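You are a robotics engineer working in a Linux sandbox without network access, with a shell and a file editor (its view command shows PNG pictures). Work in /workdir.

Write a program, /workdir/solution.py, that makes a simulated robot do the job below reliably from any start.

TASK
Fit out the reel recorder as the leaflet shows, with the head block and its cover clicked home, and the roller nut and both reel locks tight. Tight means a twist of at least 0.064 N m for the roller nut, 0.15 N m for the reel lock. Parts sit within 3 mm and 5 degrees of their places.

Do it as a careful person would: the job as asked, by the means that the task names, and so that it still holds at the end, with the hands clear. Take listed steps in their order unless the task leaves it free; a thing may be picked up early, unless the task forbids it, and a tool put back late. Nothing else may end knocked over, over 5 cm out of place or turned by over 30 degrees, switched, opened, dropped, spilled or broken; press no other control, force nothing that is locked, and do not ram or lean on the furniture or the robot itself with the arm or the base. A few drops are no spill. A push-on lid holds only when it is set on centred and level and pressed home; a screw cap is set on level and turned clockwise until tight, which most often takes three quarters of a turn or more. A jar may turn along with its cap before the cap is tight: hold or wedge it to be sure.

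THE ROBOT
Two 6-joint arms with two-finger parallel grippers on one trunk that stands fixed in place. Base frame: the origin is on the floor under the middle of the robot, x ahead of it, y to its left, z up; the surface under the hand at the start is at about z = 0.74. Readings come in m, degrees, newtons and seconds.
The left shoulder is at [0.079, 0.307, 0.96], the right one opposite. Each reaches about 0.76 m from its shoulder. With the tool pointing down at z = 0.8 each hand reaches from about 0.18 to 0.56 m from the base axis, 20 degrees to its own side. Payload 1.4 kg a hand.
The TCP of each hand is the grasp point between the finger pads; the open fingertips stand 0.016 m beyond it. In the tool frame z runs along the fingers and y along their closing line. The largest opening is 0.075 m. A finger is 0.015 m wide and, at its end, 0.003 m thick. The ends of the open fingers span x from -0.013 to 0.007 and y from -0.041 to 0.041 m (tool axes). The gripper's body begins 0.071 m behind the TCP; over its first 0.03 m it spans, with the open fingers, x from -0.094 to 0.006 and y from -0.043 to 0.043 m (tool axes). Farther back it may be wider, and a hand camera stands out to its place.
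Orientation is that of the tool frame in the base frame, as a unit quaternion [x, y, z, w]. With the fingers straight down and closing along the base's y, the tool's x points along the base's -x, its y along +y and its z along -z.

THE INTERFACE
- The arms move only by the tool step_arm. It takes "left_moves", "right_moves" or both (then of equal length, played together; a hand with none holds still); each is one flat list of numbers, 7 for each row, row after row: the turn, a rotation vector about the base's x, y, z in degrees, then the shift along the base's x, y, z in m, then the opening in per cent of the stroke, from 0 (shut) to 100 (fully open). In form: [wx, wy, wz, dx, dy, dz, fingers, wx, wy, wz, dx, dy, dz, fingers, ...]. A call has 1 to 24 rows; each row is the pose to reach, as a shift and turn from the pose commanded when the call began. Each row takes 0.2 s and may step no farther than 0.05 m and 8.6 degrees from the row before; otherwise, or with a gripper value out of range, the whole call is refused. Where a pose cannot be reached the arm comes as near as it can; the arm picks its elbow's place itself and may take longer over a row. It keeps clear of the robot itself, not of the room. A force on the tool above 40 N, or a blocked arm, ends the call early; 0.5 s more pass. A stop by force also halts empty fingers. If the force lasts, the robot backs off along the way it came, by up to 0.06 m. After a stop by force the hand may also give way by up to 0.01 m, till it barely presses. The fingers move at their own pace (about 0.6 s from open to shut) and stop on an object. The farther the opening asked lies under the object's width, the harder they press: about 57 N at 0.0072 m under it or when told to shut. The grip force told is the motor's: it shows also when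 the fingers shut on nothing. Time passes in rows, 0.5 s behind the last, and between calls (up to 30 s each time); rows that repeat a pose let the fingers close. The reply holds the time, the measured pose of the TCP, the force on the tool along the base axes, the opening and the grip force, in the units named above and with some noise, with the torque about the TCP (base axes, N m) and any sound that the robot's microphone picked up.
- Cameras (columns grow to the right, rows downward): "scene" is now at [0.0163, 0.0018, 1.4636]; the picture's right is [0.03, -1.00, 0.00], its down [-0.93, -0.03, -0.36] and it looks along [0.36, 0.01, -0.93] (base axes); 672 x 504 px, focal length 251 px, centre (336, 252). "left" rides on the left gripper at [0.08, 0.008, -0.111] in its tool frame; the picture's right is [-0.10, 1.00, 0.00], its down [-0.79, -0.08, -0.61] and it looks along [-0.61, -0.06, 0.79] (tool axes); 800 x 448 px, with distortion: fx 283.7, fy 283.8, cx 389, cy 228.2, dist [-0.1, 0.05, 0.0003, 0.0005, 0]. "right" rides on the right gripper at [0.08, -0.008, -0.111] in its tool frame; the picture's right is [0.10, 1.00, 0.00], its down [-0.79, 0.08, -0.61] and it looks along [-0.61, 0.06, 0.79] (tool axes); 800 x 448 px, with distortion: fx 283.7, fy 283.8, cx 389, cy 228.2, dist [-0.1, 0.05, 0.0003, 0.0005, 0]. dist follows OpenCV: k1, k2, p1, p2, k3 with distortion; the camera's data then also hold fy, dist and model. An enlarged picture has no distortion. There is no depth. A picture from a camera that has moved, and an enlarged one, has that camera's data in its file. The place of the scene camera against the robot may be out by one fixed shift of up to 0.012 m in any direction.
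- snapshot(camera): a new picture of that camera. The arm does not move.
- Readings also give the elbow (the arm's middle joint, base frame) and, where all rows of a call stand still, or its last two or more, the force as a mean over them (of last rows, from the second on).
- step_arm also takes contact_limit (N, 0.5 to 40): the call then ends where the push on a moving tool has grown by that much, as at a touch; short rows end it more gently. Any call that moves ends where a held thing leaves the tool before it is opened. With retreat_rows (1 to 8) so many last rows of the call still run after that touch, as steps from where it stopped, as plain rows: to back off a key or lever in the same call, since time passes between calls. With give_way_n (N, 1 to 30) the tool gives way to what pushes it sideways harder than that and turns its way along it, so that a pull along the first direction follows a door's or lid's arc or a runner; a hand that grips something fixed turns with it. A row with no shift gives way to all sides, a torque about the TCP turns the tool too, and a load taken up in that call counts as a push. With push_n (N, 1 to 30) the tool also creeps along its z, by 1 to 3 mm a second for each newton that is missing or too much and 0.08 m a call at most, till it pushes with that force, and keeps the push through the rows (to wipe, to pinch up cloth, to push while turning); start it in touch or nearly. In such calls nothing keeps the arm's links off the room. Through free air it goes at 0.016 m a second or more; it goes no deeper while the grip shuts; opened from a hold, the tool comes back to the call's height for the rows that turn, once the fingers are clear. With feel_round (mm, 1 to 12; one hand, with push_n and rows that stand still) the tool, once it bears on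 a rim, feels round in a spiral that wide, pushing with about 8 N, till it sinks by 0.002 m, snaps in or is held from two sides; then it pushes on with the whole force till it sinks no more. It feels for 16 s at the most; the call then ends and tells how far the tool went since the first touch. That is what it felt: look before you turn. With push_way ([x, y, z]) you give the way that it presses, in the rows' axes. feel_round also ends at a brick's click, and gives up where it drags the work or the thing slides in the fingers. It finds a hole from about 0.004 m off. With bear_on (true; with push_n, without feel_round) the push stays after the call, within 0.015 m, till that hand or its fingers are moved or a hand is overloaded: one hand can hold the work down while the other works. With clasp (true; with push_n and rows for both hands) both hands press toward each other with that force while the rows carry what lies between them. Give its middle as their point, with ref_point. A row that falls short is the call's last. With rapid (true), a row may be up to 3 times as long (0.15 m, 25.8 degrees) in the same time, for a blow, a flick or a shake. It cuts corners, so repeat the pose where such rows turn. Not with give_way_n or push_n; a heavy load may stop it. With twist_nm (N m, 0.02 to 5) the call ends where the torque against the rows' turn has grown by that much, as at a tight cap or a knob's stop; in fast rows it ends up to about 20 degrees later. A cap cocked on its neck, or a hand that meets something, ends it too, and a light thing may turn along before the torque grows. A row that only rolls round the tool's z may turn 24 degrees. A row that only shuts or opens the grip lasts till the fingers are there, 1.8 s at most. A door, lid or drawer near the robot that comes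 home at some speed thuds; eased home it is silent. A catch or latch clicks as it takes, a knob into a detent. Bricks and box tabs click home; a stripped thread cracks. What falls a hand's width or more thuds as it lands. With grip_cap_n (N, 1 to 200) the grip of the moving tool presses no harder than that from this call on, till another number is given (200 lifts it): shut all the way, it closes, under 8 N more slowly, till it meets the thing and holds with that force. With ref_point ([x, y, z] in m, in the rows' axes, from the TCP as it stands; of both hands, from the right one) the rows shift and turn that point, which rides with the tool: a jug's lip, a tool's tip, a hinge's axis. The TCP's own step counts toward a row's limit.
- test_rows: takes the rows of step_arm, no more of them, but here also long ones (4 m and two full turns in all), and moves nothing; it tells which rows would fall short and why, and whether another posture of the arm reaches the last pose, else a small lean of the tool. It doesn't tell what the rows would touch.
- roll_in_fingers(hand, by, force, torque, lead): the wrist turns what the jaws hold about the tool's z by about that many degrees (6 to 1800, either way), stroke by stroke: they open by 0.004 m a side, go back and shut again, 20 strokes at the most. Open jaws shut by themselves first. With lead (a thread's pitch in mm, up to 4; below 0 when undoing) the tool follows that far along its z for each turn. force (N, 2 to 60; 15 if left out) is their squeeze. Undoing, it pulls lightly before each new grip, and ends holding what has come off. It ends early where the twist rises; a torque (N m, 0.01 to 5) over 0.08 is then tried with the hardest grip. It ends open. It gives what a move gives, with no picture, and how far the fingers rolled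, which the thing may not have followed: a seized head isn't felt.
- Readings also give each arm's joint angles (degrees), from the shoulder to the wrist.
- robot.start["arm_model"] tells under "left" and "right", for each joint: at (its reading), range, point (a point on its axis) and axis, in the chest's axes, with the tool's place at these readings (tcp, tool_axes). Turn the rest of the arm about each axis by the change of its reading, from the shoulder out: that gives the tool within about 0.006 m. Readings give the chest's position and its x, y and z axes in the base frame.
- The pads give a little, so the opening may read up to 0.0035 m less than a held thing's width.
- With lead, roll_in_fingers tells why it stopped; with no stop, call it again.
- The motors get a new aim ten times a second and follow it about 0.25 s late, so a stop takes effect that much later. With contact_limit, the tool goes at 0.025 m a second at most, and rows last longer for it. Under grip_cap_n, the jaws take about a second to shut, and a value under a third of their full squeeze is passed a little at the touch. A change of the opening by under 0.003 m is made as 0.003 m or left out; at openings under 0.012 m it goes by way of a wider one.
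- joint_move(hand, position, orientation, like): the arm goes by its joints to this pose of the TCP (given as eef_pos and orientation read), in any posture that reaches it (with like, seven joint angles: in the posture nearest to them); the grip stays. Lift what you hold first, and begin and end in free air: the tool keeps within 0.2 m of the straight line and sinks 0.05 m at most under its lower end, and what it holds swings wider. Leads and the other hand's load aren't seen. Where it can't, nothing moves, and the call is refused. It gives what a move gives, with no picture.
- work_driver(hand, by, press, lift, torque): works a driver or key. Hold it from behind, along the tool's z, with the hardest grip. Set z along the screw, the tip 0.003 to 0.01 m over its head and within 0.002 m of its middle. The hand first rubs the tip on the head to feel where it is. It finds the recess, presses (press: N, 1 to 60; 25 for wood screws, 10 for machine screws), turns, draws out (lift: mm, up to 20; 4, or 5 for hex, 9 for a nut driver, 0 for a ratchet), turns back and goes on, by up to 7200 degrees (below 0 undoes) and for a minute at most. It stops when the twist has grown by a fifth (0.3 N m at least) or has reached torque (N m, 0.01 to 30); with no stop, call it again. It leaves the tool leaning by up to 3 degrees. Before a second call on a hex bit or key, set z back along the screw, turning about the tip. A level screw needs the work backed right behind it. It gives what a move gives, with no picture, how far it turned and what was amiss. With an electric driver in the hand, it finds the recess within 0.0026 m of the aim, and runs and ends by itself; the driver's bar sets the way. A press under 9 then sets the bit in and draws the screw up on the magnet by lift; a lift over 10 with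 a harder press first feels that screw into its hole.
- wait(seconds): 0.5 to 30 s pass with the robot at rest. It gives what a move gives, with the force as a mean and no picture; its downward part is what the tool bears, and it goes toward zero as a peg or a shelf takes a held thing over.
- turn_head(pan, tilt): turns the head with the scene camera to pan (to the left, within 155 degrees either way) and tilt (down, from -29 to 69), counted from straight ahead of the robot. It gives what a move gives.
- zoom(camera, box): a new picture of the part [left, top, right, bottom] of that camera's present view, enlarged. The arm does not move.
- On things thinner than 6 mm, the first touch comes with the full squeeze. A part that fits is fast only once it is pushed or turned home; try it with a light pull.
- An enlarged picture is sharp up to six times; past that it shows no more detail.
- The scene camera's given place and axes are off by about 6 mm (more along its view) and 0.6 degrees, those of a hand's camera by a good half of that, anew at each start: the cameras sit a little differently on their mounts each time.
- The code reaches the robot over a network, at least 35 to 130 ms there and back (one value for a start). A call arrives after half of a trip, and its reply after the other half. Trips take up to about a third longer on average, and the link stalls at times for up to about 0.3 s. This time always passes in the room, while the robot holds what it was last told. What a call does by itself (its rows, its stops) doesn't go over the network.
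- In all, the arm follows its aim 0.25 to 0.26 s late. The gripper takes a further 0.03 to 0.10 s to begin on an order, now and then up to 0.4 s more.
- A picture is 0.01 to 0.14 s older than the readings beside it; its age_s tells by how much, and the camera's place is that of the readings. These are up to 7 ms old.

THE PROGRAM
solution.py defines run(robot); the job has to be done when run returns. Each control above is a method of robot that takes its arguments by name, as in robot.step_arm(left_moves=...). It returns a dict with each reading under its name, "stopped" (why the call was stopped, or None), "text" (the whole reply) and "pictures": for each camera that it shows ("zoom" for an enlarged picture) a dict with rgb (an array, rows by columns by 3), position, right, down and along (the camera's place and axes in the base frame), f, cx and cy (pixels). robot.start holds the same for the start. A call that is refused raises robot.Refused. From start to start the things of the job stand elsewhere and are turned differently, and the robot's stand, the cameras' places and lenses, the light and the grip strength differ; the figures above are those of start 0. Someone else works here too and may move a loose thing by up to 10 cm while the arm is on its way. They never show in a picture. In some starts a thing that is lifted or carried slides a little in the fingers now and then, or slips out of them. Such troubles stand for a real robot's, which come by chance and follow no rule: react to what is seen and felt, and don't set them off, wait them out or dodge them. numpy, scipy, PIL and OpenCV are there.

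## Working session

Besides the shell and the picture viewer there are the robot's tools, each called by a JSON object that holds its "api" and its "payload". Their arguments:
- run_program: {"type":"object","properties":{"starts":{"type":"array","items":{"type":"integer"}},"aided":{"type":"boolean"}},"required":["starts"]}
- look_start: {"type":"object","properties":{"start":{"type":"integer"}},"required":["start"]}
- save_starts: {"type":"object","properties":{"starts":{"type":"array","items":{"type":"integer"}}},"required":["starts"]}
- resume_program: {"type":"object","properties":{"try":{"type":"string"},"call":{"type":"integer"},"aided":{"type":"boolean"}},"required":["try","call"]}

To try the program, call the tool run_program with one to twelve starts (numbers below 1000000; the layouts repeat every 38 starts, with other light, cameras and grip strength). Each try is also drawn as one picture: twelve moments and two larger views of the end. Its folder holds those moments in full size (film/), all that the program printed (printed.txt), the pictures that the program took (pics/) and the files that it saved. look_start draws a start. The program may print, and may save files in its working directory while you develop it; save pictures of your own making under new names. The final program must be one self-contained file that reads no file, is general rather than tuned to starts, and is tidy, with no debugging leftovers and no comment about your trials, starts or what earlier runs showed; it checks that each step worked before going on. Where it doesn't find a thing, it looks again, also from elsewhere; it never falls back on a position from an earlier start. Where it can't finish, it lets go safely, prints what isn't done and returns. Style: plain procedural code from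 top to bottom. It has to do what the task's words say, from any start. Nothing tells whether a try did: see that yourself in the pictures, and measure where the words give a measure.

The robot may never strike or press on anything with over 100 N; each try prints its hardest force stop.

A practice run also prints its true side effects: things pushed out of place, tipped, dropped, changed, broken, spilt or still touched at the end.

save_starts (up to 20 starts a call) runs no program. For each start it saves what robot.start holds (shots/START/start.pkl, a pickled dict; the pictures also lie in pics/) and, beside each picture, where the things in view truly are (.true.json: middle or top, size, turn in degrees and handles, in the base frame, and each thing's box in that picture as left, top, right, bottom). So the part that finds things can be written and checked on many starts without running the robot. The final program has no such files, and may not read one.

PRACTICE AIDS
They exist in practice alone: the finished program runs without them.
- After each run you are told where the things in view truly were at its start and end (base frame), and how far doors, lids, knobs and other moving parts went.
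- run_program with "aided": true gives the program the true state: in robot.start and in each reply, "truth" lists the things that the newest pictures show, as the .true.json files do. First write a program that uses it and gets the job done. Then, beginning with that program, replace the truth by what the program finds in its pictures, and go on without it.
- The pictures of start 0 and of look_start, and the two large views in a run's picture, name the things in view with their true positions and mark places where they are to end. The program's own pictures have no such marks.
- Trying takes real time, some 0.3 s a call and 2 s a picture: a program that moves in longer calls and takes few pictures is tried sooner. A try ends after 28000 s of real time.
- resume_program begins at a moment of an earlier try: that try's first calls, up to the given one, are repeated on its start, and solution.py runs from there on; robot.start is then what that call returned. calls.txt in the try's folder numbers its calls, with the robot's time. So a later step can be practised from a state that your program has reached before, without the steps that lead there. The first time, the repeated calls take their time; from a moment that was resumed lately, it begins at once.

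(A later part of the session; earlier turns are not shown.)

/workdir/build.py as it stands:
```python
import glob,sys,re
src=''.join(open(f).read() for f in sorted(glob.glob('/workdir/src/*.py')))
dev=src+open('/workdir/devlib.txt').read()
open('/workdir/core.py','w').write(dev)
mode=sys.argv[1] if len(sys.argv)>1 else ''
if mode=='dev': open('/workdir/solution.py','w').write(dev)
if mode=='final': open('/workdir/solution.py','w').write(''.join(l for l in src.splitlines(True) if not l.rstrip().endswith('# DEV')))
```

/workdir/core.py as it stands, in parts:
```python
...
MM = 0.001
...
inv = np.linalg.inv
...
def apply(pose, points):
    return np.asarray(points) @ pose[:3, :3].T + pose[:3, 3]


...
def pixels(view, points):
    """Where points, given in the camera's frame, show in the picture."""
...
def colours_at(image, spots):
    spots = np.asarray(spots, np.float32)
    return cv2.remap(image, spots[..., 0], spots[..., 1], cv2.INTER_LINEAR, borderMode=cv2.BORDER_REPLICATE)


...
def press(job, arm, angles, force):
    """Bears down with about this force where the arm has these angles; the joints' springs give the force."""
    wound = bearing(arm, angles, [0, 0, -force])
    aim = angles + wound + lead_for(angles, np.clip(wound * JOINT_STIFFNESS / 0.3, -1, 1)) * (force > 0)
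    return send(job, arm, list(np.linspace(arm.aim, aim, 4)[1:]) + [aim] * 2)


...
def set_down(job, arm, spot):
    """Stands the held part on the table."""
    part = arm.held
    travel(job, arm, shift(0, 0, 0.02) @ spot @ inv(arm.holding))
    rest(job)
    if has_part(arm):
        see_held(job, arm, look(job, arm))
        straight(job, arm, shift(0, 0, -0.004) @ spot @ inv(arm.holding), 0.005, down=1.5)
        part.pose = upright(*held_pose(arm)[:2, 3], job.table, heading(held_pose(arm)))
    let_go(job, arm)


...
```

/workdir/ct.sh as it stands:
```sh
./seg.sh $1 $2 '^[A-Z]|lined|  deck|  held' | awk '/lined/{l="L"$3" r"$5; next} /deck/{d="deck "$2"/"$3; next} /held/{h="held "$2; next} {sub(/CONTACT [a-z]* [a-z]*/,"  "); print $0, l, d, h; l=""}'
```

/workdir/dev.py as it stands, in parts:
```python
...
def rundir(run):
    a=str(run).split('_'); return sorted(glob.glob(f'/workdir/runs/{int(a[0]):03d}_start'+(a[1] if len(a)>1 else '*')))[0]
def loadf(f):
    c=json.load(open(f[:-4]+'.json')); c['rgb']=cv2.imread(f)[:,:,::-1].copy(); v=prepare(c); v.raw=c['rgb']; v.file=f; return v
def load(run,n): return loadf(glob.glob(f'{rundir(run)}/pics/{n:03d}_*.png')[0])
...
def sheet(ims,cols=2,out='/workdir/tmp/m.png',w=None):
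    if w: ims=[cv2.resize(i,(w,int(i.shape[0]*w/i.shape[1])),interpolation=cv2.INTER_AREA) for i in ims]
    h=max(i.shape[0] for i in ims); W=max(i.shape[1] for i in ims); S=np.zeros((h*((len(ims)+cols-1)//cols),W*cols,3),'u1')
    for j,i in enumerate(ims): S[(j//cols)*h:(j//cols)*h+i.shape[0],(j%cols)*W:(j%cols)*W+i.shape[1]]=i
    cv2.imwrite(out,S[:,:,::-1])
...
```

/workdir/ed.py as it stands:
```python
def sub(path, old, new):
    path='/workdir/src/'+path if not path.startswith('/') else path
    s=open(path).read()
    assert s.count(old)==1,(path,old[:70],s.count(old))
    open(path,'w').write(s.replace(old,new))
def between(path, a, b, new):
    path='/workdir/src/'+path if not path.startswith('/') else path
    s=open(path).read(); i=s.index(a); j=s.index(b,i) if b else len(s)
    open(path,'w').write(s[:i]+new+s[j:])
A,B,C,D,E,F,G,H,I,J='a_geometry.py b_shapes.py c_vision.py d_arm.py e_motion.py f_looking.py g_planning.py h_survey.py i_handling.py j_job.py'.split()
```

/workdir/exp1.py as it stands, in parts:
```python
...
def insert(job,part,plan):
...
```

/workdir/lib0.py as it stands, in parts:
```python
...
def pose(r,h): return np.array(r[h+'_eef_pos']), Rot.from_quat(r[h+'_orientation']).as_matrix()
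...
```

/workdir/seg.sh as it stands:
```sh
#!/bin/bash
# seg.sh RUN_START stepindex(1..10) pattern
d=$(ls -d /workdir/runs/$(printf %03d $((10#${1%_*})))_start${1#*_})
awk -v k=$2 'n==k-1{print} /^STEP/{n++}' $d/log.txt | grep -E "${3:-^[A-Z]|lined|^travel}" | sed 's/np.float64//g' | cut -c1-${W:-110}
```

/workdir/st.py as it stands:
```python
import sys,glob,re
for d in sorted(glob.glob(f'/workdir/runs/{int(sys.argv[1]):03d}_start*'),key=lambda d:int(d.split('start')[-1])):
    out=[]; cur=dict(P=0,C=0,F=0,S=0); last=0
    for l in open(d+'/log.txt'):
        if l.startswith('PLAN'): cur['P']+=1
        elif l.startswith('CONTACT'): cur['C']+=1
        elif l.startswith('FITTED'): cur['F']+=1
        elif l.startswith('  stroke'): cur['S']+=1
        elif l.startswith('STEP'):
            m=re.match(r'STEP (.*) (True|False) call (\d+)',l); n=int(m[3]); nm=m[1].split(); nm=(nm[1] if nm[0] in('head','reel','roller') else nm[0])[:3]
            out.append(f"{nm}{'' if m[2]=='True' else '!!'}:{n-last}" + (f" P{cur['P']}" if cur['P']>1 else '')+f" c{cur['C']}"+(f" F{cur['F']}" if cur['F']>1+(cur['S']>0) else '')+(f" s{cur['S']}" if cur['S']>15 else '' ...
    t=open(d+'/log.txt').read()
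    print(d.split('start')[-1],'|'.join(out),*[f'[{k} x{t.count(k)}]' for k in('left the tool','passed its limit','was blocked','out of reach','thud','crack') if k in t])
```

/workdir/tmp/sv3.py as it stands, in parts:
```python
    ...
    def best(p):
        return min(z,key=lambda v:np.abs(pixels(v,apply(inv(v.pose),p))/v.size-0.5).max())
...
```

{"api": "run_program", "payload": {"starts": [119,132,124,128,129,134,137,138,115,116,120,133]}}

```text
start 119: the program ran to its end; ended at 1983 s after 1070 calls; force stops 0; side effects: none; picture: runs/030_start119/film.png
truly, at the start (base frame, m): reel recorder middle [0.463, 0.099, 0.79], turned -93.0 degrees; guide roller middle [0.575, 0.458, 0.748], turned 18.0 degrees; guide roller middle [0.648, -0.31, 0.748], turned 60.0 degrees; rubber pinch roller middle [0.436, 0.651, 0.746], turned 0.0 degrees; red tape reel middle [0.45, -0.168, 0.746], turned -48.0 degrees; empty blue reel middle [0.508, 0.358, 0.746], turned -86.0 degrees; head block middle [0.658, 0.372, 0.749], turned 94.0 degrees; head cover middle [0.747, -0.222, 0.756], turned -69.0 degrees; roller nut middle [0.398, -0.353, 0.747], turned 48.0 degrees; reel lock middle [0.639, 0.298, 0.749], turned -71.0 degrees; reel lock middle [0.552, -0.322, 0.749], turned -133.0 degrees
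truly, at the end (base frame, m): reel recorder middle [0.463, 0.099, 0.79], turned -93.0 degrees; guide roller middle [0.408, 0.218, 0.822], turned 44.0 degrees; guide roller middle [0.395, -0.013, 0.822], turned 40.0 degrees; rubber pinch roller middle [0.386, 0.044, 0.82], turned -17.0 degrees; red tape reel middle [0.509, 0.173, 0.822], turned -95.0 degrees; empty blue reel middle [0.501, 0.021, 0.822], turned -89.0 degrees; head cover middle [0.399, 0.131, 0.826], turned -93.0 degrees; roller nut middle [0.386, 0.043, 0.833], turned 63.0 degrees; reel lock middle [0.51, 0.173, 0.837], turned -61.0 degrees; reel lock middle [0.501, 0.021, 0.837], turned -119.0 degrees
All parts are fitted.

start 132: the program ran to its end; ended at 2131 s after 1182 calls; force stops 0; side effects: none; picture: runs/030_start132/film.png
truly, at the start (base frame, m): reel recorder middle [0.506, -0.059, 0.79], turned -90.0 degrees; guide roller middle [0.579, 0.249, 0.748], turned 175.0 degrees; guide roller middle [0.564, -0.321, 0.748], turned -1.0 degrees; rubber pinch roller middle [0.781, 0.329, 0.746], turned -164.0 degrees; red tape reel middle [0.56, -0.485, 0.746], turned 46.0 degrees; empty blue reel middle [0.438, 0.21, 0.746], turned -45.0 degrees; head block middle [0.451, 0.445, 0.749], turned -19.0 degrees; head cover middle [0.778, -0.29, 0.756], turned -116.0 degrees; roller nut middle [0.334, -0.212, 0.747], turned 155.0 degrees; reel lock middle [0.556, 0.373, 0.749], turned 114.0 degrees; reel lock middle [0.426, -0.349, 0.749], turned 55.0 degrees
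truly, at the end (base frame, m): reel recorder middle [0.506, -0.059, 0.79], turned -90.0 degrees; guide roller middle [0.444, 0.057, 0.822], turned 86.0 degrees; guide roller middle [0.445, -0.175, 0.822], turned -43.0 degrees; rubber pinch roller middle [0.433, -0.119, 0.82], turned 171.0 degrees; red tape reel middle [0.548, 0.018, 0.822], turned 92.0 degrees; empty blue reel middle [0.548, -0.135, 0.822], turned -85.0 degrees; head cover middle [0.44, -0.031, 0.826], turned -89.0 degrees; roller nut middle [0.433, -0.119, 0.833], turned 24.0 degrees; reel lock middle [0.548, 0.017, 0.837], turned 79.0 degrees; reel lock middle [0.549, -0.135, 0.837], turned 35.0 degrees
All parts are fitted.

start 124: the program ran to its end; ended at 1617 s after 922 calls; force stops 0; side effects: none; picture: runs/030_start124/film.png
truly, at the start (base frame, m): reel recorder middle [0.389, 0.096, 0.79], turned 176.0 degrees; guide roller middle [0.374, 0.531, 0.748], turned -148.0 degrees; guide roller middle [0.403, -0.398, 0.748], turned -100.0 degrees; rubber pinch roller middle [0.315, 0.609, 0.746], turned -177.0 degrees; red tape reel middle [0.373, -0.183, 0.746], turned -90.0 degrees; empty blue reel middle [0.324, 0.356, 0.746], turned 144.0 degrees; head block middle [0.591, 0.472, 0.749], turned -70.0 degrees; head cover middle [0.237, -0.286, 0.756], turned -92.0 degrees; roller nut middle [0.295, -0.072, 0.747], turned -143.0 degrees; reel lock middle [0.381, 0.586, 0.749], turned 150.0 degrees; reel lock middle [0.537, -0.283, 0.749], turned -54.0 degrees; recorder leaflet middle [0.698, 0.009, 0.873], turned -89.0 degrees
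truly, at the end (base frame, m): reel recorder middle [0.389, 0.096, 0.79], turned 176.0 degrees; guide roller middle [0.509, 0.15, 0.822], turned -164.0 degrees; guide roller middle [0.278, 0.166, 0.822], turned -30.0 degrees; rubber pinch roller middle [0.334, 0.174, 0.82], turned -164.0 degrees; red tape reel middle [0.462, 0.048, 0.822], turned -1.0 degrees; empty blue reel middle [0.31, 0.059, 0.822], turned -2.0 degrees; head cover middle [0.422, 0.16, 0.826], turned -4.0 degrees; roller nut middle [0.335, 0.174, 0.833], turned 4.0 degrees; reel lock middle [0.462, 0.049, 0.837], turned 108.0 degrees; reel lock middle [0.311, 0.059, 0.837], turned -66.0 degrees
All parts are fitted.

start 128: the program ran to its end; ended at 1632 s after 933 calls; force stops 0; side effects: none; picture: runs/030_start128/film.png
truly, at the start (base frame, m): reel recorder middle [0.411, 0.011, 0.79], turned -85.0 degrees; guide roller middle [0.482, 0.22, 0.748], turned 46.0 degrees; guide roller middle [0.25, -0.217, 0.748], turned -70.0 degrees; rubber pinch roller middle [0.344, 0.215, 0.746], turned -64.0 degrees; red tape reel middle [0.456, -0.256, 0.746], turned -84.0 degrees; empty blue reel middle [0.492, 0.41, 0.746], turned 50.0 degrees; head block middle [0.291, 0.4, 0.749], turned -78.0 degrees; head cover middle [0.388, -0.385, 0.756], turned 129.0 degrees; roller nut middle [0.659, -0.333, 0.747], turned -69.0 degrees; reel lock middle [0.296, 0.498, 0.749], turned -117.0 degrees; reel lock middle [0.473, -0.419, 0.749], turned 40.0 degrees
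truly, at the end (base frame, m): reel recorder middle [0.411, 0.012, 0.79], turned -85.0 degrees; guide roller middle [0.34, 0.122, 0.822], turned -32.0 degrees; guide roller middle [0.358, -0.109, 0.822], turned -47.0 degrees; rubber pinch roller middle [0.342, -0.053, 0.82], turned -76.0 degrees; red tape reel middle [0.447, 0.091, 0.822], turned -83.0 degrees; empty blue reel middle [0.459, -0.06, 0.822], turned 92.0 degrees; head cover middle [0.343, 0.034, 0.826], turned -85.0 degrees; roller nut middle [0.342, -0.054, 0.833], turned -4.0 degrees; reel lock middle [0.447, 0.091, 0.837], turned -135.0 degrees; reel lock middle [0.459, -0.061, 0.837], turned 6.0 degrees
All parts are fitted.

start 129: the program ran to its end; ended at 1657 s after 948 calls; force stops 1, the hardest at 40 N; side effects: none; picture: runs/030_start129/film.png
truly, at the start (base frame, m): reel recorder middle [0.391, 0.116, 0.79], turned 16.0 degrees; guide roller middle [0.531, 0.528, 0.748], turned -98.0 degrees; guide roller middle [0.32, -0.222, 0.748], turned 56.0 degrees; rubber pinch roller middle [0.424, 0.322, 0.746], turned -10.0 degrees; red tape reel middle [0.503, -0.217, 0.746], turned 101.0 degrees; empty blue reel middle [0.558, 0.388, 0.746], turned 103.0 degrees; head block middle [0.534, 0.587, 0.749], turned -177.0 degrees; head cover middle [0.669, -0.338, 0.756], turned -148.0 degrees; roller nut middle [0.533, -0.32, 0.747], turned 100.0 degrees; reel lock middle [0.272, 0.407, 0.749], turned 69.0 degrees; reel lock middle [0.288, -0.121, 0.749], turned 147.0 degrees
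truly, at the end (base frame, m): reel recorder middle [0.391, 0.116, 0.79], turned 16.0 degrees; guide roller middle [0.519, 0.088, 0.822], turned -89.0 degrees; guide roller middle [0.297, 0.024, 0.822], turned 16.0 degrees; rubber pinch roller middle [0.469, 0.061, 0.82], turned -152.0 degrees; red tape reel middle [0.306, 0.135, 0.822], turned -162.0 degrees; empty blue reel middle [0.452, 0.177, 0.822], turned 19.0 degrees; head cover middle [0.382, 0.044, 0.826], turned -164.0 degrees; roller nut middle [0.469, 0.061, 0.833], turned 151.0 degrees; reel lock middle [0.306, 0.135, 0.837], turned 18.0 degrees; reel lock middle [0.453, 0.177, 0.837], turned 142.0 degrees
All parts are fitted.

start 134: the program ran to its end; ended at 1808 s after 982 calls; force stops 0; side effects: none; picture: runs/030_start134/film.png
truly, at the start (base frame, m): reel recorder middle [0.389, 0.04, 0.79], turned -172.0 degrees; guide roller middle [0.451, 0.304, 0.748], turned 132.0 degrees; guide roller middle [0.672, -0.418, 0.748], turned 1.0 degrees; rubber pinch roller middle [0.478, 0.445, 0.746], turned -138.0 degrees; red tape reel middle [0.515, -0.197, 0.746], turned -74.0 degrees; empty blue reel middle [0.612, 0.474, 0.746], turned 15.0 degrees; head block middle [0.388, 0.525, 0.749], turned -103.0 degrees; head cover middle [0.572, -0.388, 0.756], turned -65.0 degrees; roller nut middle [0.403, -0.17, 0.747], turned 178.0 degrees; reel lock middle [0.338, 0.253, 0.749], turned 128.0 degrees; reel lock middle [0.272, -0.289, 0.749], turned -161.0 degrees
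truly, at the end (base frame, m): reel recorder middle [0.389, 0.04, 0.79], turned -172.0 degrees; guide roller middle [0.266, 0.086, 0.822], turned 153.0 degrees; guide roller middle [0.496, 0.117, 0.822], turned 36.0 degrees; rubber pinch roller middle [0.319, 0.105, 0.82], turned 143.0 degrees; red tape reel middle [0.47, 0.008, 0.822], turned 6.0 degrees; empty blue reel middle [0.319, -0.012, 0.822], turned 11.0 degrees; head cover middle [0.408, 0.109, 0.826], turned 8.0 degrees; roller nut middle [0.32, 0.105, 0.833], turned -100.0 degrees; reel lock middle [0.47, 0.008, 0.837], turned 136.0 degrees; reel lock middle [0.319, -0.012, 0.837], turned -130.0 degrees
All parts are fitted.

start 137: the program ran to its end; ended at 1623 s after 884 calls; force stops 0; side effects: none; picture: runs/030_start137/film.png
truly, at the start (base frame, m): reel recorder middle [0.379, 0.191, 0.79], turned 3.0 degrees; guide roller middle [0.223, 0.51, 0.748], turned -127.0 degrees; guide roller middle [0.486, -0.088, 0.748], turned -148.0 degrees; rubber pinch roller middle [0.615, 0.294, 0.746], turned -115.0 degrees; red tape reel middle [0.387, -0.038, 0.746], turned -178.0 degrees; empty blue reel middle [0.342, 0.424, 0.746], turned -77.0 degrees; head block middle [0.536, 0.688, 0.749], turned -23.0 degrees; head cover middle [0.435, -0.285, 0.756], turned -64.0 degrees; roller nut middle [0.274, -0.027, 0.747], turned 38.0 degrees; reel lock middle [0.345, 0.6, 0.749], turned 78.0 degrees; reel lock middle [0.322, -0.171, 0.749], turned 72.0 degrees; recorder leaflet middle [0.678, 0.043, 0.873], turned -90.0 degrees
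truly, at the end (base frame, m): reel recorder middle [0.379, 0.191, 0.79], turned 3.0 degrees; guide roller middle [0.498, 0.136, 0.822], turned -140.0 degrees; guide roller middle [0.267, 0.122, 0.822], turned -160.0 degrees; rubber pinch roller middle [0.443, 0.12, 0.82], turned -126.0 degrees; red tape reel middle [0.3, 0.229, 0.822], turned -179.0 degrees; empty blue reel middle [0.452, 0.237, 0.822], turned -175.0 degrees; head cover middle [0.355, 0.123, 0.826], turned 3.0 degrees; roller nut middle [0.443, 0.12, 0.833], turned 163.0 degrees; reel lock middle [0.301, 0.229, 0.837], turned 87.0 degrees; reel lock middle [0.453, 0.237, 0.837], turned 75.0 degrees
All parts are fitted.

start 138: the program ran to its end; ended at 1974 s after 1120 calls; force stops 1, the hardest at 47 N; side effects: none; picture: runs/030_start138/film.png
truly, at the start (base frame, m): reel recorder middle [0.441, 0.156, 0.79], turned -90.0 degrees; guide roller middle [0.232, 0.276, 0.748], turned -30.0 degrees; guide roller middle [0.454, -0.052, 0.748], turned 157.0 degrees; rubber pinch roller middle [0.289, 0.446, 0.746], turned -101.0 degrees; red tape reel middle [0.295, -0.186, 0.746], turned -94.0 degrees; empty blue reel middle [0.54, 0.412, 0.746], turned -178.0 degrees; head block middle [0.208, 0.349, 0.749], turned -13.0 degrees; head cover middle [0.544, -0.175, 0.756], turned 73.0 degrees; roller nut middle [0.457, -0.339, 0.747], turned -160.0 degrees; reel lock middle [0.557, 0.532, 0.749], turned 102.0 degrees; reel lock middle [0.3, -0.356, 0.749], turned 68.0 degrees
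truly, at the end (base frame, m): reel recorder middle [0.441, 0.156, 0.79], turned -90.0 degrees; guide roller middle [0.377, 0.272, 0.822], turned 149.0 degrees; guide roller middle [0.379, 0.039, 0.822], turned 97.0 degrees; rubber pinch roller middle [0.367, 0.096, 0.82], turned -147.0 degrees; red tape reel middle [0.482, 0.233, 0.822], turned 93.0 degrees; empty blue reel middle [0.483, 0.081, 0.822], turned -87.0 degrees; head cover middle [0.374, 0.184, 0.826], turned 90.0 degrees; roller nut middle [0.367, 0.096, 0.833], turned -141.0 degrees; reel lock middle [0.482, 0.233, 0.837], turned 122.0 degrees; reel lock middle [0.483, 0.081, 0.837], turned -77.0 degrees
All parts are fitted.

start 115: the program ran to its end; ended at 1738 s after 958 calls; force stops 0; side effects: none; picture: runs/030_start115/film.png
truly, at the start (base frame, m): reel recorder middle [0.409, 0.069, 0.79], turned 10.0 degrees; guide roller middle [0.47, 0.251, 0.748], turned -162.0 degrees; guide roller middle [0.428, -0.335, 0.748], turned -169.0 degrees; rubber pinch roller middle [0.604, 0.251, 0.746], turned -121.0 degrees; red tape reel middle [0.354, -0.198, 0.746], turned 99.0 degrees; empty blue reel middle [0.343, 0.37, 0.746], turned 106.0 degrees; head block middle [0.587, 0.325, 0.749], turned 143.0 degrees; head cover middle [0.509, -0.341, 0.756], turned -170.0 degrees; roller nut middle [0.63, -0.158, 0.747], turned 147.0 degrees; reel lock middle [0.599, 0.613, 0.749], turned -39.0 degrees; reel lock middle [0.454, -0.454, 0.749], turned 151.0 degrees
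truly, at the end (base frame, m): reel recorder middle [0.409, 0.069, 0.79], turned 10.0 degrees; guide roller middle [0.534, 0.027, 0.822], turned 178.0 degrees; guide roller middle [0.305, -0.012, 0.822], turned 156.0 degrees; rubber pinch roller middle [0.48, 0.006, 0.82], turned -172.0 degrees; red tape reel middle [0.327, 0.097, 0.822], turned -172.0 degrees; empty blue reel middle [0.476, 0.123, 0.822], turned 7.0 degrees; head cover middle [0.393, -0.001, 0.826], turned -170.0 degrees; roller nut middle [0.481, 0.006, 0.833], turned 175.0 degrees; reel lock middle [0.477, 0.123, 0.837], turned -104.0 degrees; reel lock middle [0.327, 0.097, 0.837], turned 171.0 degrees
All parts are fitted.

start 116: the program ran to its end; ended at 1634 s after 929 calls; force stops 0; side effects: none; picture: runs/030_start116/film.png
truly, at the start (base frame, m): reel recorder middle [0.361, 0.02, 0.79], turned -90.0 degrees; guide roller middle [0.265, 0.331, 0.748], turned -139.0 degrees; guide roller middle [0.456, -0.426, 0.748], turned -131.0 degrees; rubber pinch roller middle [0.335, 0.402, 0.746], turned 122.0 degrees; red tape reel middle [0.441, -0.24, 0.746], turned -58.0 degrees; empty blue reel middle [0.42, 0.258, 0.746], turned -96.0 degrees; head block middle [0.535, 0.401, 0.749], turned -86.0 degrees; head cover middle [0.363, -0.51, 0.756], turned 48.0 degrees; reel lock middle [0.542, 0.193, 0.749], turned 113.0 degrees; reel lock middle [0.633, -0.391, 0.749], turned -51.0 degrees
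truly, at the end (base frame, m): reel recorder middle [0.361, 0.02, 0.79], turned -90.0 degrees; guide roller middle [0.299, 0.136, 0.822], turned -171.0 degrees; guide roller middle [0.299, -0.097, 0.822], turned -160.0 degrees; rubber pinch roller middle [0.287, -0.04, 0.82], turned 123.0 degrees; red tape reel middle [0.403, 0.096, 0.822], turned -93.0 degrees; empty blue reel middle [0.403, -0.056, 0.822], turned -88.0 degrees; head cover middle [0.295, 0.048, 0.826], turned 90.0 degrees; roller nut middle [0.287, -0.04, 0.833], turned -164.0 degrees; reel lock middle [0.403, 0.096, 0.837], turned 72.0 degrees; reel lock middle [0.403, -0.056, 0.837], turned 45.0 degrees
All parts are fitted.

start 120: the program ran to its end; ended at 1600 s after 892 calls; force stops 0; side effects: none; picture: runs/030_start120/film.png
truly, at the start (base frame, m): reel recorder middle [0.345, -0.023, 0.79], turned 174.0 degrees; guide roller middle [0.55, 0.428, 0.748], turned -37.0 degrees; guide roller middle [0.573, 0.016, 0.748], turned 110.0 degrees; rubber pinch roller middle [0.602, 0.426, 0.746], turned 116.0 degrees; red tape reel middle [0.371, -0.283, 0.746], turned -42.0 degrees; empty blue reel middle [0.595, 0.231, 0.746], turned 56.0 degrees; head block middle [0.304, 0.307, 0.749], turned 153.0 degrees; head cover middle [0.373, -0.436, 0.756], turned 117.0 degrees; roller nut middle [0.492, -0.25, 0.747], turned 1.0 degrees; reel lock middle [0.39, 0.284, 0.749], turned 54.0 degrees; reel lock middle [0.477, -0.404, 0.749], turned -2.0 degrees; recorder leaflet middle [0.709, -0.097, 0.873], turned -90.0 degrees
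truly, at the end (base frame, m): reel recorder middle [0.345, -0.023, 0.79], turned 174.0 degrees; guide roller middle [0.466, 0.026, 0.822], turned -28.0 degrees; guide roller middle [0.236, 0.05, 0.822], turned 72.0 degrees; rubber pinch roller middle [0.292, 0.057, 0.82], turned -9.0 degrees; red tape reel middle [0.415, -0.073, 0.822], turned -3.0 degrees; empty blue reel middle [0.264, -0.057, 0.822], turned -4.0 degrees; head cover middle [0.379, 0.039, 0.826], turned 174.0 degrees; roller nut middle [0.293, 0.056, 0.833], turned 117.0 degrees; reel lock middle [0.265, -0.057, 0.837], turned 55.0 degrees; reel lock middle [0.416, -0.073, 0.837], turned -49.0 degrees
All parts are fitted.

start 133: the program ran to its end; ended at 1823 s after 1003 calls; force stops 2, the hardest at 40 N; side effects: none; picture: runs/030_start133/film.png
truly, at the start (base frame, m): reel recorder middle [0.406, 0.183, 0.79], turned -91.0 degrees; guide roller middle [0.604, 0.613, 0.748], turned 54.0 degrees; guide roller middle [0.352, -0.189, 0.748], turned 109.0 degrees; rubber pinch roller middle [0.483, 0.405, 0.746], turned 111.0 degrees; red tape reel middle [0.334, -0.076, 0.746], turned -8.0 degrees; empty blue reel middle [0.339, 0.443, 0.746], turned -106.0 degrees; head block middle [0.569, 0.274, 0.749], turned -150.0 degrees; head cover middle [0.555, -0.084, 0.756], turned 18.0 degrees; roller nut middle [0.535, -0.157, 0.747], turned 133.0 degrees; reel lock middle [0.495, 0.641, 0.749], turned -172.0 degrees; reel lock middle [0.431, -0.265, 0.749], turned -170.0 degrees
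truly, at the end (base frame, m): reel recorder middle [0.406, 0.183, 0.79], turned -91.0 degrees; guide roller middle [0.346, 0.3, 0.822], turned -96.0 degrees; guide roller middle [0.343, 0.068, 0.822], turned 50.0 degrees; rubber pinch roller middle [0.331, 0.125, 0.82], turned 112.0 degrees; red tape reel middle [0.449, 0.259, 0.822], turned 87.0 degrees; empty blue reel middle [0.447, 0.107, 0.822], turned -92.0 degrees; head cover middle [0.341, 0.212, 0.826], turned 89.0 degrees; roller nut middle [0.332, 0.124, 0.833], turned 131.0 degrees; reel lock middle [0.45, 0.259, 0.837], turned 66.0 degrees; reel lock middle [0.447, 0.107, 0.837], turned -154.0 degrees
All parts are fitted.
```

```bash
cd /workdir && cp solution.py solution_030.py && rm -rf src_030 && cp -r src src_030 && python3 st.py 30; for s in 129 133 138; do echo == $s; grep -B7 -A3 "passed its limit" runs/030_start$s/log.txt | grep -v "  pic\|  deck\|  held" | cut -c1-230; done
```

```text
115 gui:98 c2|gui:76 c2|blo:59 c2|cov:54 c2|pin:56 c2|nut:180 c2 s17|red:53 c2|blu:73 P2 c2|loc:156 c2|loc:152 c2
116 gui:92 c2|gui:54 c2|blo:58 c2|cov:54 c2|pin:52 c2|nut:149 c2|red:98 c6|blu:60 c2|loc:164 c2|loc:146 c2 [was blocked x1]
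119 gui:93 c2|gui:54 c2|blo:119 P3 c2|cov:98 P2 c2|pin:54 c2|nut:160 c2|red:85 P2 c2|blu:67 c2|loc:163 P2 c2|loc:175 c2 s19 [left the tool x1]
120 gui:97 c2|gui:56 c2|blo:78 P2 c2|cov:53 c2|pin:54 c2|nut:146 c2|red:50 c2|blu:52 c2|loc:153 c2|loc:151 c2
124 gui:107 c2|gui:59 c2|blo:58 c2|cov:67 c2|pin:47 c2|nut:147 c2|red:61 c2|blu:57 c2|loc:155 c2|loc:163 c2
128 gui:115 P2 c2|gui:53 c2|blo:69 c2|cov:56 c2|pin:54 c2|nut:152 c2|red:62 c2|blu:68 c2|loc:148 c2|loc:154 c2
129 gui:95 c2|gui:64 c2|blo:62 c2|cov:84 P2 c2|pin:58 c2|nut:163 c2|red:53 c2|blu:64 c2|loc:159 c2|loc:145 c2 [passed its limit x1]
132 gui:90 c2|gui:54 c2|blo:59 c2|cov:100 P2 c2|pin:125 P3 c2|nut:152 c2|red:61 c2|blu:94 P3 c2|loc:294 P2 c5 s22|loc:151 c2 s17
133 gui:123 P2 c2|gui:54 c2|blo:52 c2|cov:124 c4|pin:53 c2|nut:142 c2|red:57 c2|blu:66 c2|loc:154 c2|loc:177 P2 c2 [passed its limit x2] [was blocked x1] [out of reach x2]
134 gui:120 c2|gui:54 c2|blo:54 c2|cov:74 c2|pin:57 c2|nut:192 c3|red:55 c2|blu:67 P2 c2|loc:159 c2 s17|loc:148 c2
137 gui:96 c2|gui:51 c2|blo:82 P2 c2|cov:56 c2|pin:57 c2|nut:143 c2|red:50 c2|blu:56 c2|loc:143 c2|loc:149 c2
138 gui:113 c2|gui:57 c2|blo:62 c2|cov:155 c9|pin:56 c2|nut:167 c2|red:61 c2|blu:51 c2|loc:145 c2|loc:252 P2 c3 [passed its limit x1]
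== 129
CONTACT pinch roller [-0.88 -0.18 -8.28  0.39  0.45  1.39]
[352 t479 l send7] p [462.4   82.44 842.98] lag [ 0.31  2.2   2.59 -2.74  1.25  0.68] F [5.7, -4.9, 10.6] op 27.9  
[353 t481 l send5] p [461.24  81.58 841.25] lag [ 0.13  4.59  2.25 -1.72  2.48  0.25] F [-1.5, 0.5, 14.0] op 27.9  
  press 8 [-0.32 -0.87  7.92 -0.08 -0.31  0.07] False False
[354 t482 l send5] p [460.7   81.09 839.45] lag [ 0.18  6.32  3.07 -2.15  3.76  0.3 ] F [-4.4, 2.9, 19.1] op 27.9  
  press 14 [-0.82 -1.46  6.13 -0.14 -0.19  0.04] False False
[355 t483 l send5] p [461.47  81.87 831.89] lag [ 0.16  7.1   4.19 -2.1   5.46  0.26] F [-0.5, 0.0, 2.4] op 28.1  stopped in row 2 (left hand): the force on the tool passed its limit at 40 N (the readings are from after the stop);
  press 20 [-0.29 -0.42 -1.45  0.35  0.14 -0.02] False True
[356 t485 l send5] p [462.02  82.36 832.48] lag [ 0.   -0.14  0.2  -0.11  0.16  0.05] F [1.6, -1.6, 2.0] op 28.1  
[358 t487 l send3] p [461.79  81.18 832.14] lag [ 0.06  0.02 -0.08  0.19 -0.21  0.02] F [1.6, -1.7, 1.3] op 46.2  
== 133
travel left 0 0 -0.001 [ 41.14  31.59 108.28   7.68  24.44  36.62]
[62 t126 l send10] p [400.9  540.08 777.92] lag [ 0.61 -1.26  0.4  -1.2   1.19  0.76] F [5.1, 2.6, -3.7] op 21.9  
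[66 t130 l send8] p [404.27 541.07 761.43] lag [ 0.28  2.62  0.48 -0.3  -0.68  0.67] F [-1.9, -2.6, 9.0] op 21.9  
[67 t131 l send3] p [404.89 538.87 760.37] lag [ 0.03 -0.24  0.02  0.02 -0.64  0.05] F [1.7, 0.8, -0.8] op 36.6  stopped in row 2 (left hand): the force on the tool passed its limit at 40 N (the readings are from after the stop); 
[68 t132 l bearings0] p [404.99 538.88 760.57] lag [-0.02  0.02 -0.01  0.02 -0.06  0.03] F [0.3, -0.9, -0.6] op 36.6  
[69 t133 l send6] p [405.77 539.4  795.73] lag [ 0.04 -1.33 -1.16  1.32  0.08  0.08] F [-0.9, -1.0, -5.0] op 39.6  
PLAN guide roller left 0 1.3 False call 70
--
CONTACT pinch roller [ 0.94  0.19 -7.54  0.76 -1.9   3.4 ]
[396 t567 l send7] p [335.   122.9  845.84] lag [ 0.26  0.65  1.45 -2.34  0.34  0.44] F [5.2, -2.1, 5.2] op 27.9  
[397 t569 l send5] p [334.5  122.88 844.61] lag [ 0.09  4.11  2.26 -2.71 -2.02 -0.07] F [-3.1, 1.9, 17.8] op 27.9  
  press 8 [ 0.42 -0.54  9.6  -0.51  0.1  -0.13] False False
[398 t570 l send5] p [334.53 122.12 832.31] lag [ 0.06  3.54  2.61 -1.61 -3.65  0.03] F [-0.2, -0.5, 1.3] op 27.6  stopped in row 5 (left hand): the force on the tool passed its limit at 40 N (the readings are from after the stop)
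  press 14 [-0.09 -0.03 -2.72  0.04 -0.29  0.04] False True
[399 t572 l send5] p [334.54 122.44 832.52] lag [-0.04 -0.2  -0.    0.09  0.02  0.08] F [0.0, -0.9, -0.3] op 27.6  
[401 t574 l send3] p [334.54 122.53 832.52] lag [-0.02 -0.    0.    0.    0.01 -0.01] F [-0.6, -0.8, 0.3] op 45.6  
== 138
[962 t1620 r send8] p [464.17  84.15 888.23] lag [-0.06 -2.05 -0.74  0.46 -0.09  0.02] F [1.3, -0.6, -3.4] op 28.1  
travel right 0 0 0.0 [-12.6   12.99 129.38  12.07  -4.32  -8.22]
[963 t1624 r send20] p [ 343.37 -354.84  779.84] lag [-0.42 -1.15  0.69 -0.9  -0.65 -0.53] F [5.3, 1.5, -2.7] op 28.1  
[967 t1628 r send8] p [ 338.35 -354.22  761.3 ] lag [ 0.    2.59  0.59 -2.35  0.67  0.49] F [-5.5, 2.3, 16.7] op 28.1  
[968 t1629 r send3] p [ 339.1  -352.34  759.51] lag [-0.16 -0.54  0.13  0.31  0.37 -0.17] F [-0.3, 0.7, 4.4] op 46.8  stopped in row 2 (right hand): the force on the tool passed its limit at 47 N (the readings are from after the s
[969 t1630 r bearings0] p [ 339.2  -352.54  759.7 ] lag [-0.02  0.05 -0.    0.   -0.08  0.06] F [-0.1, 0.8, 0.0] op 43.8  
[970 t1632 r send6] p [ 340.88 -351.81  794.8 ] lag [-0.05 -1.19 -0.89  0.99  0.26 -0.1 ] F [-0.3, -0.2, -4.7] op 46.8  
PLAN reel lock right -24 9.1 False call 971
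```

```bash
cd /workdir && echo 133 cover; W=200 ./seg.sh 30_133 4 '^[A-Z]|press|heard|reach|blocked' | sed 's/lag.*F/F/'; echo 138 cover; ./ct.sh 30_138 4 | cut -c1-130;  echo 138 lock; ./ct.sh 30_138 10 | cut -c1-130; echo 132 lock; W=130 ./seg.sh 30_132 9 '^[A-Z]|press|heard|reach|blocked'
```

```text
133 cover
PLAN head cover right 30 9.5 False call 229
CONTACT head cover [ 5.82 -0.35 -2.86 -0.61 -0.85 -0.14]
SPOT [0. 0.] [0. 0.]
CONTACT head cover [-1.43 -0.36 -1.13 -0.4   0.04 -0.27]
SPOT [0. 0.] [-0.72 -0.18]
CONTACT head cover [ 3.91  0.76 -0.72 -0.22 -0.57 -0.03]
SPOT [0. 0.] [-0.72 -0.18]
CONTACT head cover [-0.44  0.51 -4.86 -0.68 -0.26 -0.38]
  press 8 [-1.39 -0.41 -0.59 -0.03  0.26 -0.1 ] False False
  press 14 [-1.76  0.94 -2.21 -0.1   0.48 -0.04] False False
  press 20 [-4.01  1.3  -5.81  0.06  0.84 -0.04] False False
[345 t497 r send5] p [343.36 210.11 846.46] F [-0.5, -1.1, 3.6] op 40.2  heard: snap stopped in row 4 (right hand): the arm was blocked; the commanded pose is
  press 26 [-1.2   0.42  0.11 -0.16  0.06 -0.06] True True
FITTED head cover 0.93 412 [ 0.34 -0.07 -0.14 -0.32  0.09 -0.05] True
STEP head cover True call 353 t 505.3 cpu 81
138 cover
PLAN head cover right 30 9.0 False call 232   
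   [ 4.64  0.21 -2.4  -0.09 -0.07  0.18] L1 r-29 deck 0.91/228 held 0.85
SPOT [0. 0.] [0. 0.]  deck 0.91/228 held 0.85
   [-1.85  0.01 -1.33  0.07  0.54 -0.07] L2 r-29 deck 0.9/233 held 0.8
SPOT [0. 0.] [-0.93  0.  ]  deck 0.9/233 held 0.8
   [ 0.69  0.21 -0.64  0.29  0.07  0.11] L2 r-29 deck 0.92/219 held 0.86
   [ 1.76 -0.13 -1.09  0.07 -0.34  0.13]  deck 0.91/220 held 0.84
SPOT [0. 0.] [-0.05 -0.06]  deck 0.91/220 held 0.84
   [-2.13  0.16 -1.78  0.27  0.33  0.19] L2 r-29 deck 0.91/211 held 0.79
SPOT [0. 0.] [-1.11  0.02]  deck 0.91/211 held 0.79
   [-2.22  0.16 -1.93  0.53  0.22  0.29] L4 r-29 deck 0.93/211 held 0.81
SPOT [0. 0.] [-2.22  0.1 ]  deck 0.93/211 held 0.81
   [ 1.99  0.42  0.41  0.95 -0.63  0.17] L2 r-28 deck 0.92/207 held 0.85
   [ 4.06 -0.25  0.49 -0.   -0.42  0.04] L3 r-28 deck 0.93/217 held 0.86
SPOT [0. 0.] [-1.23  0.31]  deck 0.93/217 held 0.86
   [ 0.63  0.2  -4.81 -0.07  0.54  0.11] L3 r-29 deck 0.93/221 held 0.83
FITTED head cover 0.92 436 [ 0.22  0.09 -0.44 -0.39 -0.15 -0.11] True  deck 0.87/270 held 0.83
STEP head cover True call 387 t 539.9 cpu 67  deck 0.87/270 held 0.83
138 lock
PLAN reel lock right 24 8.2 False call 867   
   [ 1.59 -0.51  1.92  0.14 -0.33  0.58] L4 r-0 deck 0.76/901 held 0.57
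SPOT [0. 0.] [0. 0.]  deck 0.76/901 held 0.57
PLAN reel lock right -24 9.1 False call 971 L4 r-1 deck 0.75/906 held 0.73
   [ 3.25  0.07  1.26  0.01 -0.28 -1.11] L1 r-111 deck 0.77/734 held 0.76
SPOT [0. 0.] [0. 0.]  deck 0.77/734 held 0.76
   [ 0.74  0.15 -5.52 -0.57 -0.92 -0.04] L3 r-112 deck 0.76/762 held 0.79
STROKES left 0 200 12.0  deck 0.76/762 held 0.79
FITTED reel lock 0.83 333 [ 0.7   0.16  8.9  -0.26  1.24  0.  ] True  deck 0.86/835 held 0.79
FITTED reel lock 0.84 320 [ 0.64  0.24  0.97  0.07  1.26 -0.  ] True  deck 0.86/852 held 0.79
STEP reel lock True call 1119 t 1967.5 cpu 178  deck 0.86/852 held 0.79
132 lock
PLAN reel lock left 24 7.0 False call 735
CONTACT reel lock [ 3.8  -1.32  1.93  0.24 -0.47  0.46]
SPOT [0. 0.] [0. 0.]
CONTACT reel lock [-0.21  1.95  0.38  1.47  0.69  0.9 ]
SPOT [0. 0.] [-0.11  0.97]
CONTACT reel lock [ 3.43 -0.81  2.23 -0.47 -0.56 -0.17]
SPOT [0. 0.] [-0.11  0.97]
PLAN reel lock left 30 9.2 False call 849
CONTACT reel lock [ 3.61 -0.35  1.69  0.26 -0.1   0.77]
SPOT [0. 0.] [0. 0.]
CONTACT reel lock [-0.03  0.37 -5.59  1.58  0.34 -0.82]
  press 6 [-1.5   0.86 -0.72  0.19  0.42 -0.39] False True
STROKES left 36 110 22.4
FITTED reel lock 0.69 303 [-0.42 -0.11  8.24 -0.54  0.13 -0.  ] True
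FITTED reel lock 0.64 307 [-0.23  0.06  0.58 -0.43 -0.8   0.  ] True
STEP reel lock True call 1029 t 1776.3 cpu 219
```

```bash
cd /workdir && grep -B3 -A2 "out of reach" runs/030_start133/log.txt | grep -v "  pic\|  deck\|  held" | cut -c1-420; echo; grep -B3 -A3 "was blocked" runs/030_start116/log.txt | grep -v "  pic\|  deck\|  held" | cut -c1-250; echo;  grep -B3 -A1 "left the tool" runs/030_start119/log.txt | cut -c1-250; echo; W=130 ./seg.sh 30_132 5 '^[A-Z]|lying'; W=130 ./seg.sh 30_132 8 '^[A-Z]|lying'
```

```text
[809 t1403 l send16] p [453.64 259.78 849.76] lag [-0.29  1.61 -0.23  0.68  0.03  2.92] F [-4.4, -0.3, 2.2] op 28.2 {'twist_nm': 0.22499999999999998} 
[810 t1406 l send16] p [454.13 257.72 850.43] lag [-0.69 -3.22  5.51 -1.31 -1.04 22.45] F [-3.4, 1.5, -1.5] op 27.9 {'twist_nm': 0.22499999999999998} stopped in row 12 (left hand): the torque grew by the amount asked; the commanded pose is now the measured one
  stroke True turned 178 total 2178 [0.08, 0.31, -0.34] stopped in row 12 (left hand): the torque grew by the amount asked; the commanded pose is now the measured one
[811 t1408 l send3] p [456.64 257.25 850.54] lag [ 0.02 -0.03  0.08  0.53  0.08  0.14] F [0.0, 1.2, -0.4] op 42.9  left hand out of reach, approached as far as the arm can: row 1 (row 1: the arm can't take that pose from this posture; short by 0.0 m and 3.0 degrees)
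[812 t1409 l bearings0] p [456.85 257.26 850.54] lag [-0.    0.01 -0.01  0.06  0.   -0.  ] F [-0.2, -1.1, 1.3] op 42.9  
[813 t1412 l send15] p [451.22 262.68 849.9 ] lag [ 0.59 -1.68  0.97 -0.76 -0.48 -2.42] F [6.7, -1.2, -1.3] op 42.9  
--
[987 t1794 l gripped0] p [451.31 104.17 849.26] lag [ 0.2  -0.08  0.05  0.12  0.03  0.11] F [1.2, -0.3, 0.2] op 29.1  
[988 t1797 l send16] p [451.71 106.46 848.93] lag [-5.06  5.49 -5.97  2.1   0.18 52.33] F [6.6, -2.4, 3.4] op 28.2 {'twist_nm': 0.22499999999999998} stopped in row 10 (left hand): the torque grew by the amount asked; the commanded pose is now the measured one
  stroke True turned 48 total 2188 [0.07, 0.01, -0.47] stopped in row 10 (left hand): the torque grew by the amount asked; the commanded pose is now the measured one
[989 t1799 l send3] p [451.72 106.78 849.04] lag [-0.05 -0.03  0.06 -0.11 -0.01  0.08] F [-0.6, -0.5, 0.7] op 43.2  left hand out of reach, approached as far as the arm can: row 1 (row 1: the arm can't take that pose from this posture; short by 0.0 m and 3.0 degrees)
[990 t1800 l bearings0] p [451.72 106.78 849.04] lag [0. 0. 0. 0. 0. 0.] F [0.9, 0.3, -0.8] op 43.2  
[991 t1802 l send10] p [451.48 104.87 850.26] lag [ 0.43 -1.81  1.18 -1.08 -0.49 -0.8 ] F [7.4, -3.7, 0.1] op 43.2  

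  press 14 [-0.6   0.89 11.52 -0.19 -0.37  0.08] False False
[548 t866 r send5] p [390.46  97.56 844.54] lag [-0.    9.58  4.53  0.79 -0.7   0.12] F [0.0, -0.5, 27.0] op 50.2  
  press 20 [-1.84  2.45  8.43  0.26  0.01  0.13] False False
[549 t867 r send5] p [391.19  97.08 825.84] lag [ 0.19 10.05  4.72  3.12 -0.83 -0.58] F [-0.4, -0.3, 14.7] op 51.2  stopped in row 5 (right hand): the arm was blocked; the commanded pose is now the measured one
  press 26 [ -2.43   1.8  -10.32   0.9    0.3   -0.72] False True
[550 t869 r send5] p [391.46  98.73 830.87] lag [-0.04  0.16 -0.33  0.25  0.05 -0.34] F [-5.7, -8.2, -5.9] op 51.2  
[552 t871 r send3] p [388.76  95.05 833.4 ] lag [-0.01  0.02  0.61 -1.7  -0.03  0.37] F [-4.3, -5.5, -2.7] op 69.3  

  settle 0 [ 0.04  0.8  -1.11  0.02 -0.02  0.06]
[159 t259 l send6] p [667.01 368.11 768.19] lag [ 0.14  0.1  -0.12  0.25  0.09  0.07] F [6.4, 0.5, 0.9] op 59.5 {'grip_cap_n': 30} 
[159 t259 l gripped0] p [667.01 368.11 768.19] lag [ 0.14  0.1  -0.12  0.25  0.09  0.07] F [6.4, 0.5, 0.9] op 59.5  
[160 t261 l send5] p [666.58 367.39 790.31] lag [ 0.05 -2.09 -0.64  0.45 -0.03  0.02] F [-1.9, 0.0, -0.7] op 29.4  stopped in row 5 (left hand): the held thing left the tool; the commanded pose is now the measured one
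[162 t264 l send3] p [666.79 367.29 790.21] lag [ 0.   -0.02  0.06 -0.04 -0.    0.  ] F [-6.5, -1.6, 0.1] op 74.9  

PLAN pinch roller left None 21.9 True call 303
  lying pinch roller [(0.94)] 156 match 0.88 [-1.96  0.67  2.07  0.16 -0.26 -0.  ] z 0.7421
  lying pinch roller [(0.92)] 261 match 0.63 [-0.87  4.02  0.09  0.31 -0.22  0.  ] z 0.7422
  lying pinch roller [(0.08)] 143 match 0.0 [-29.23  11.82   0.05  -0.06  -0.1    0.  ] z 0.74
PLAN pinch roller left None 19.1 True call 338
  lying pinch roller [(0.93)] 165 match 0.74 [-1.95 -0.67  0.86  0.54 -0.54 -0.  ] z 0.7409
  lying pinch roller [(0.97)] 271 match 0.67 [-0.93  3.13 -0.1   1.34 -1.13 -0.  ] z 0.7408
  lying pinch roller [(0.89)] 144 match 0.84 [10.58 -6.47  1.36  0.17  0.06  0.  ] z 0.7414
PLAN pinch roller left 24 5.5 False call 357
  lying pinch roller [(0.97)] 149 match 0.94 [ 0.82  0.11  0.16 -0.16 -0.2   0.  ] z 0.7415
  lying pinch roller [(0.96)] 338 match 0.62 [-0.41  1.72 -1.63 -1.06 -0.61  0.  ] z 0.7399
CONTACT pinch roller [ 3.81  0.37  1.23  0.01 -0.2   1.82]
SPOT [0. 0.] [0. 0.]
CONTACT pinch roller [ -0.08   0.69 -12.21   0.34   0.55  -0.15]
FITTED pinch roller 0.9 252 [-0.05  0.54 -0.34 -2.27  0.2   0.  ] True
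STEP pinch roller True call 428 t 624.4 cpu 108
PLAN blue reel right 36 13.8 False call 641
  lying blue reel [(0.55)] 339 match 0.46 [-6.83 -5.75 -0.43 -0.32  1.   -6.04] z 0.7396
PLAN blue reel left 0 14.4 True call 645
  lying blue reel [(0.92)] 284 match 0.75 [ 5.78  7.92 -2.06 -0.24 -0.33  0.77] z 0.7375
  lying blue reel [(0.91)] 413 match 0.52 [ 0.19  0.96  0.63 -0.12 -0.33  5.06] z 0.7381
PLAN blue reel right 24 6.2 False call 672
  lying blue reel [(0.91)] 328 match 0.81 [-6.17 -3.27  2.61 -1.23 -0.6  -4.66] z 0.7426
  lying blue reel [(0.75)] 566 match 0.2 [-0.92 -0.19  2.52 -0.82 -0.34 -0.67] z 0.7451
CONTACT blue reel [ 3.29 -0.38  0.45  0.19 -0.73  0.03]
SPOT [0. 0.] [0. 0.]
CONTACT blue reel [ -0.11   0.71 -14.18   1.46   0.49   0.14]
FITTED blue reel 0.72 500 [-0.12  0.94  0.29 -0.08  0.21 -1.13] True
STEP blue reel True call 735 t 1204.1 cpu 163
```

```bash
cd /workdir && cat > tmp/e31.py <<'E'
import sys; sys.path.insert(0,'/workdir')
from ed import *
sub(I,'''0.005, down=1.5)
        part.pose''','''0.005, down=1.5)
        press(job, arm, arm.angles, 0)
        part.pose''')
E
python3 tmp/e31.py && python3 build.py && cat > tmp/lf.py <<'E'
import sys; sys.path.insert(0,'/workdir')
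from dev import *
ims=[]
for run in sys.argv[1:]:
    d=rundir(run); job=SimpleNamespace(**pickle.load(open(sorted(glob.glob(d+'/job_*.pkl'))[0],'rb')))
    files=[f for f in sorted(glob.glob(d+'/pics/*.png'),key=lambda f:int(f.split('/')[-1].split('_')[0]))][:45]
    u,v=np.meshgrid(np.linspace(-212,212,640),np.linspace(1,0,440))
    pts=np.stack([u,139*v,2+272*v],-1)*MM
    out=np.zeros((440,640,3),'u1'); best=np.zeros((440,640))
    for f in files:
        w=loadf(f)
        if w.pose[2,3]<1.3 or '/000_' in f: continue
        w.pose=job.scene_fix@w.pose
        s=pixels(w,apply(inv(w.pose)@job.leaflet,pts)); ok=(s>0).all(-1)&(s<w.size-1).all(-1)&(w.focal[0]>=best)
        out[ok]=colours_at(w.raw,s)[ok]; best[ok]=w.focal[0]
    ims.append(out)
sheet(ims,3,w=520)
E
python3 tmp/lf.py 29_20 29_21 29_22 29_23 29_24 29_25
```

```text
(no output)
```

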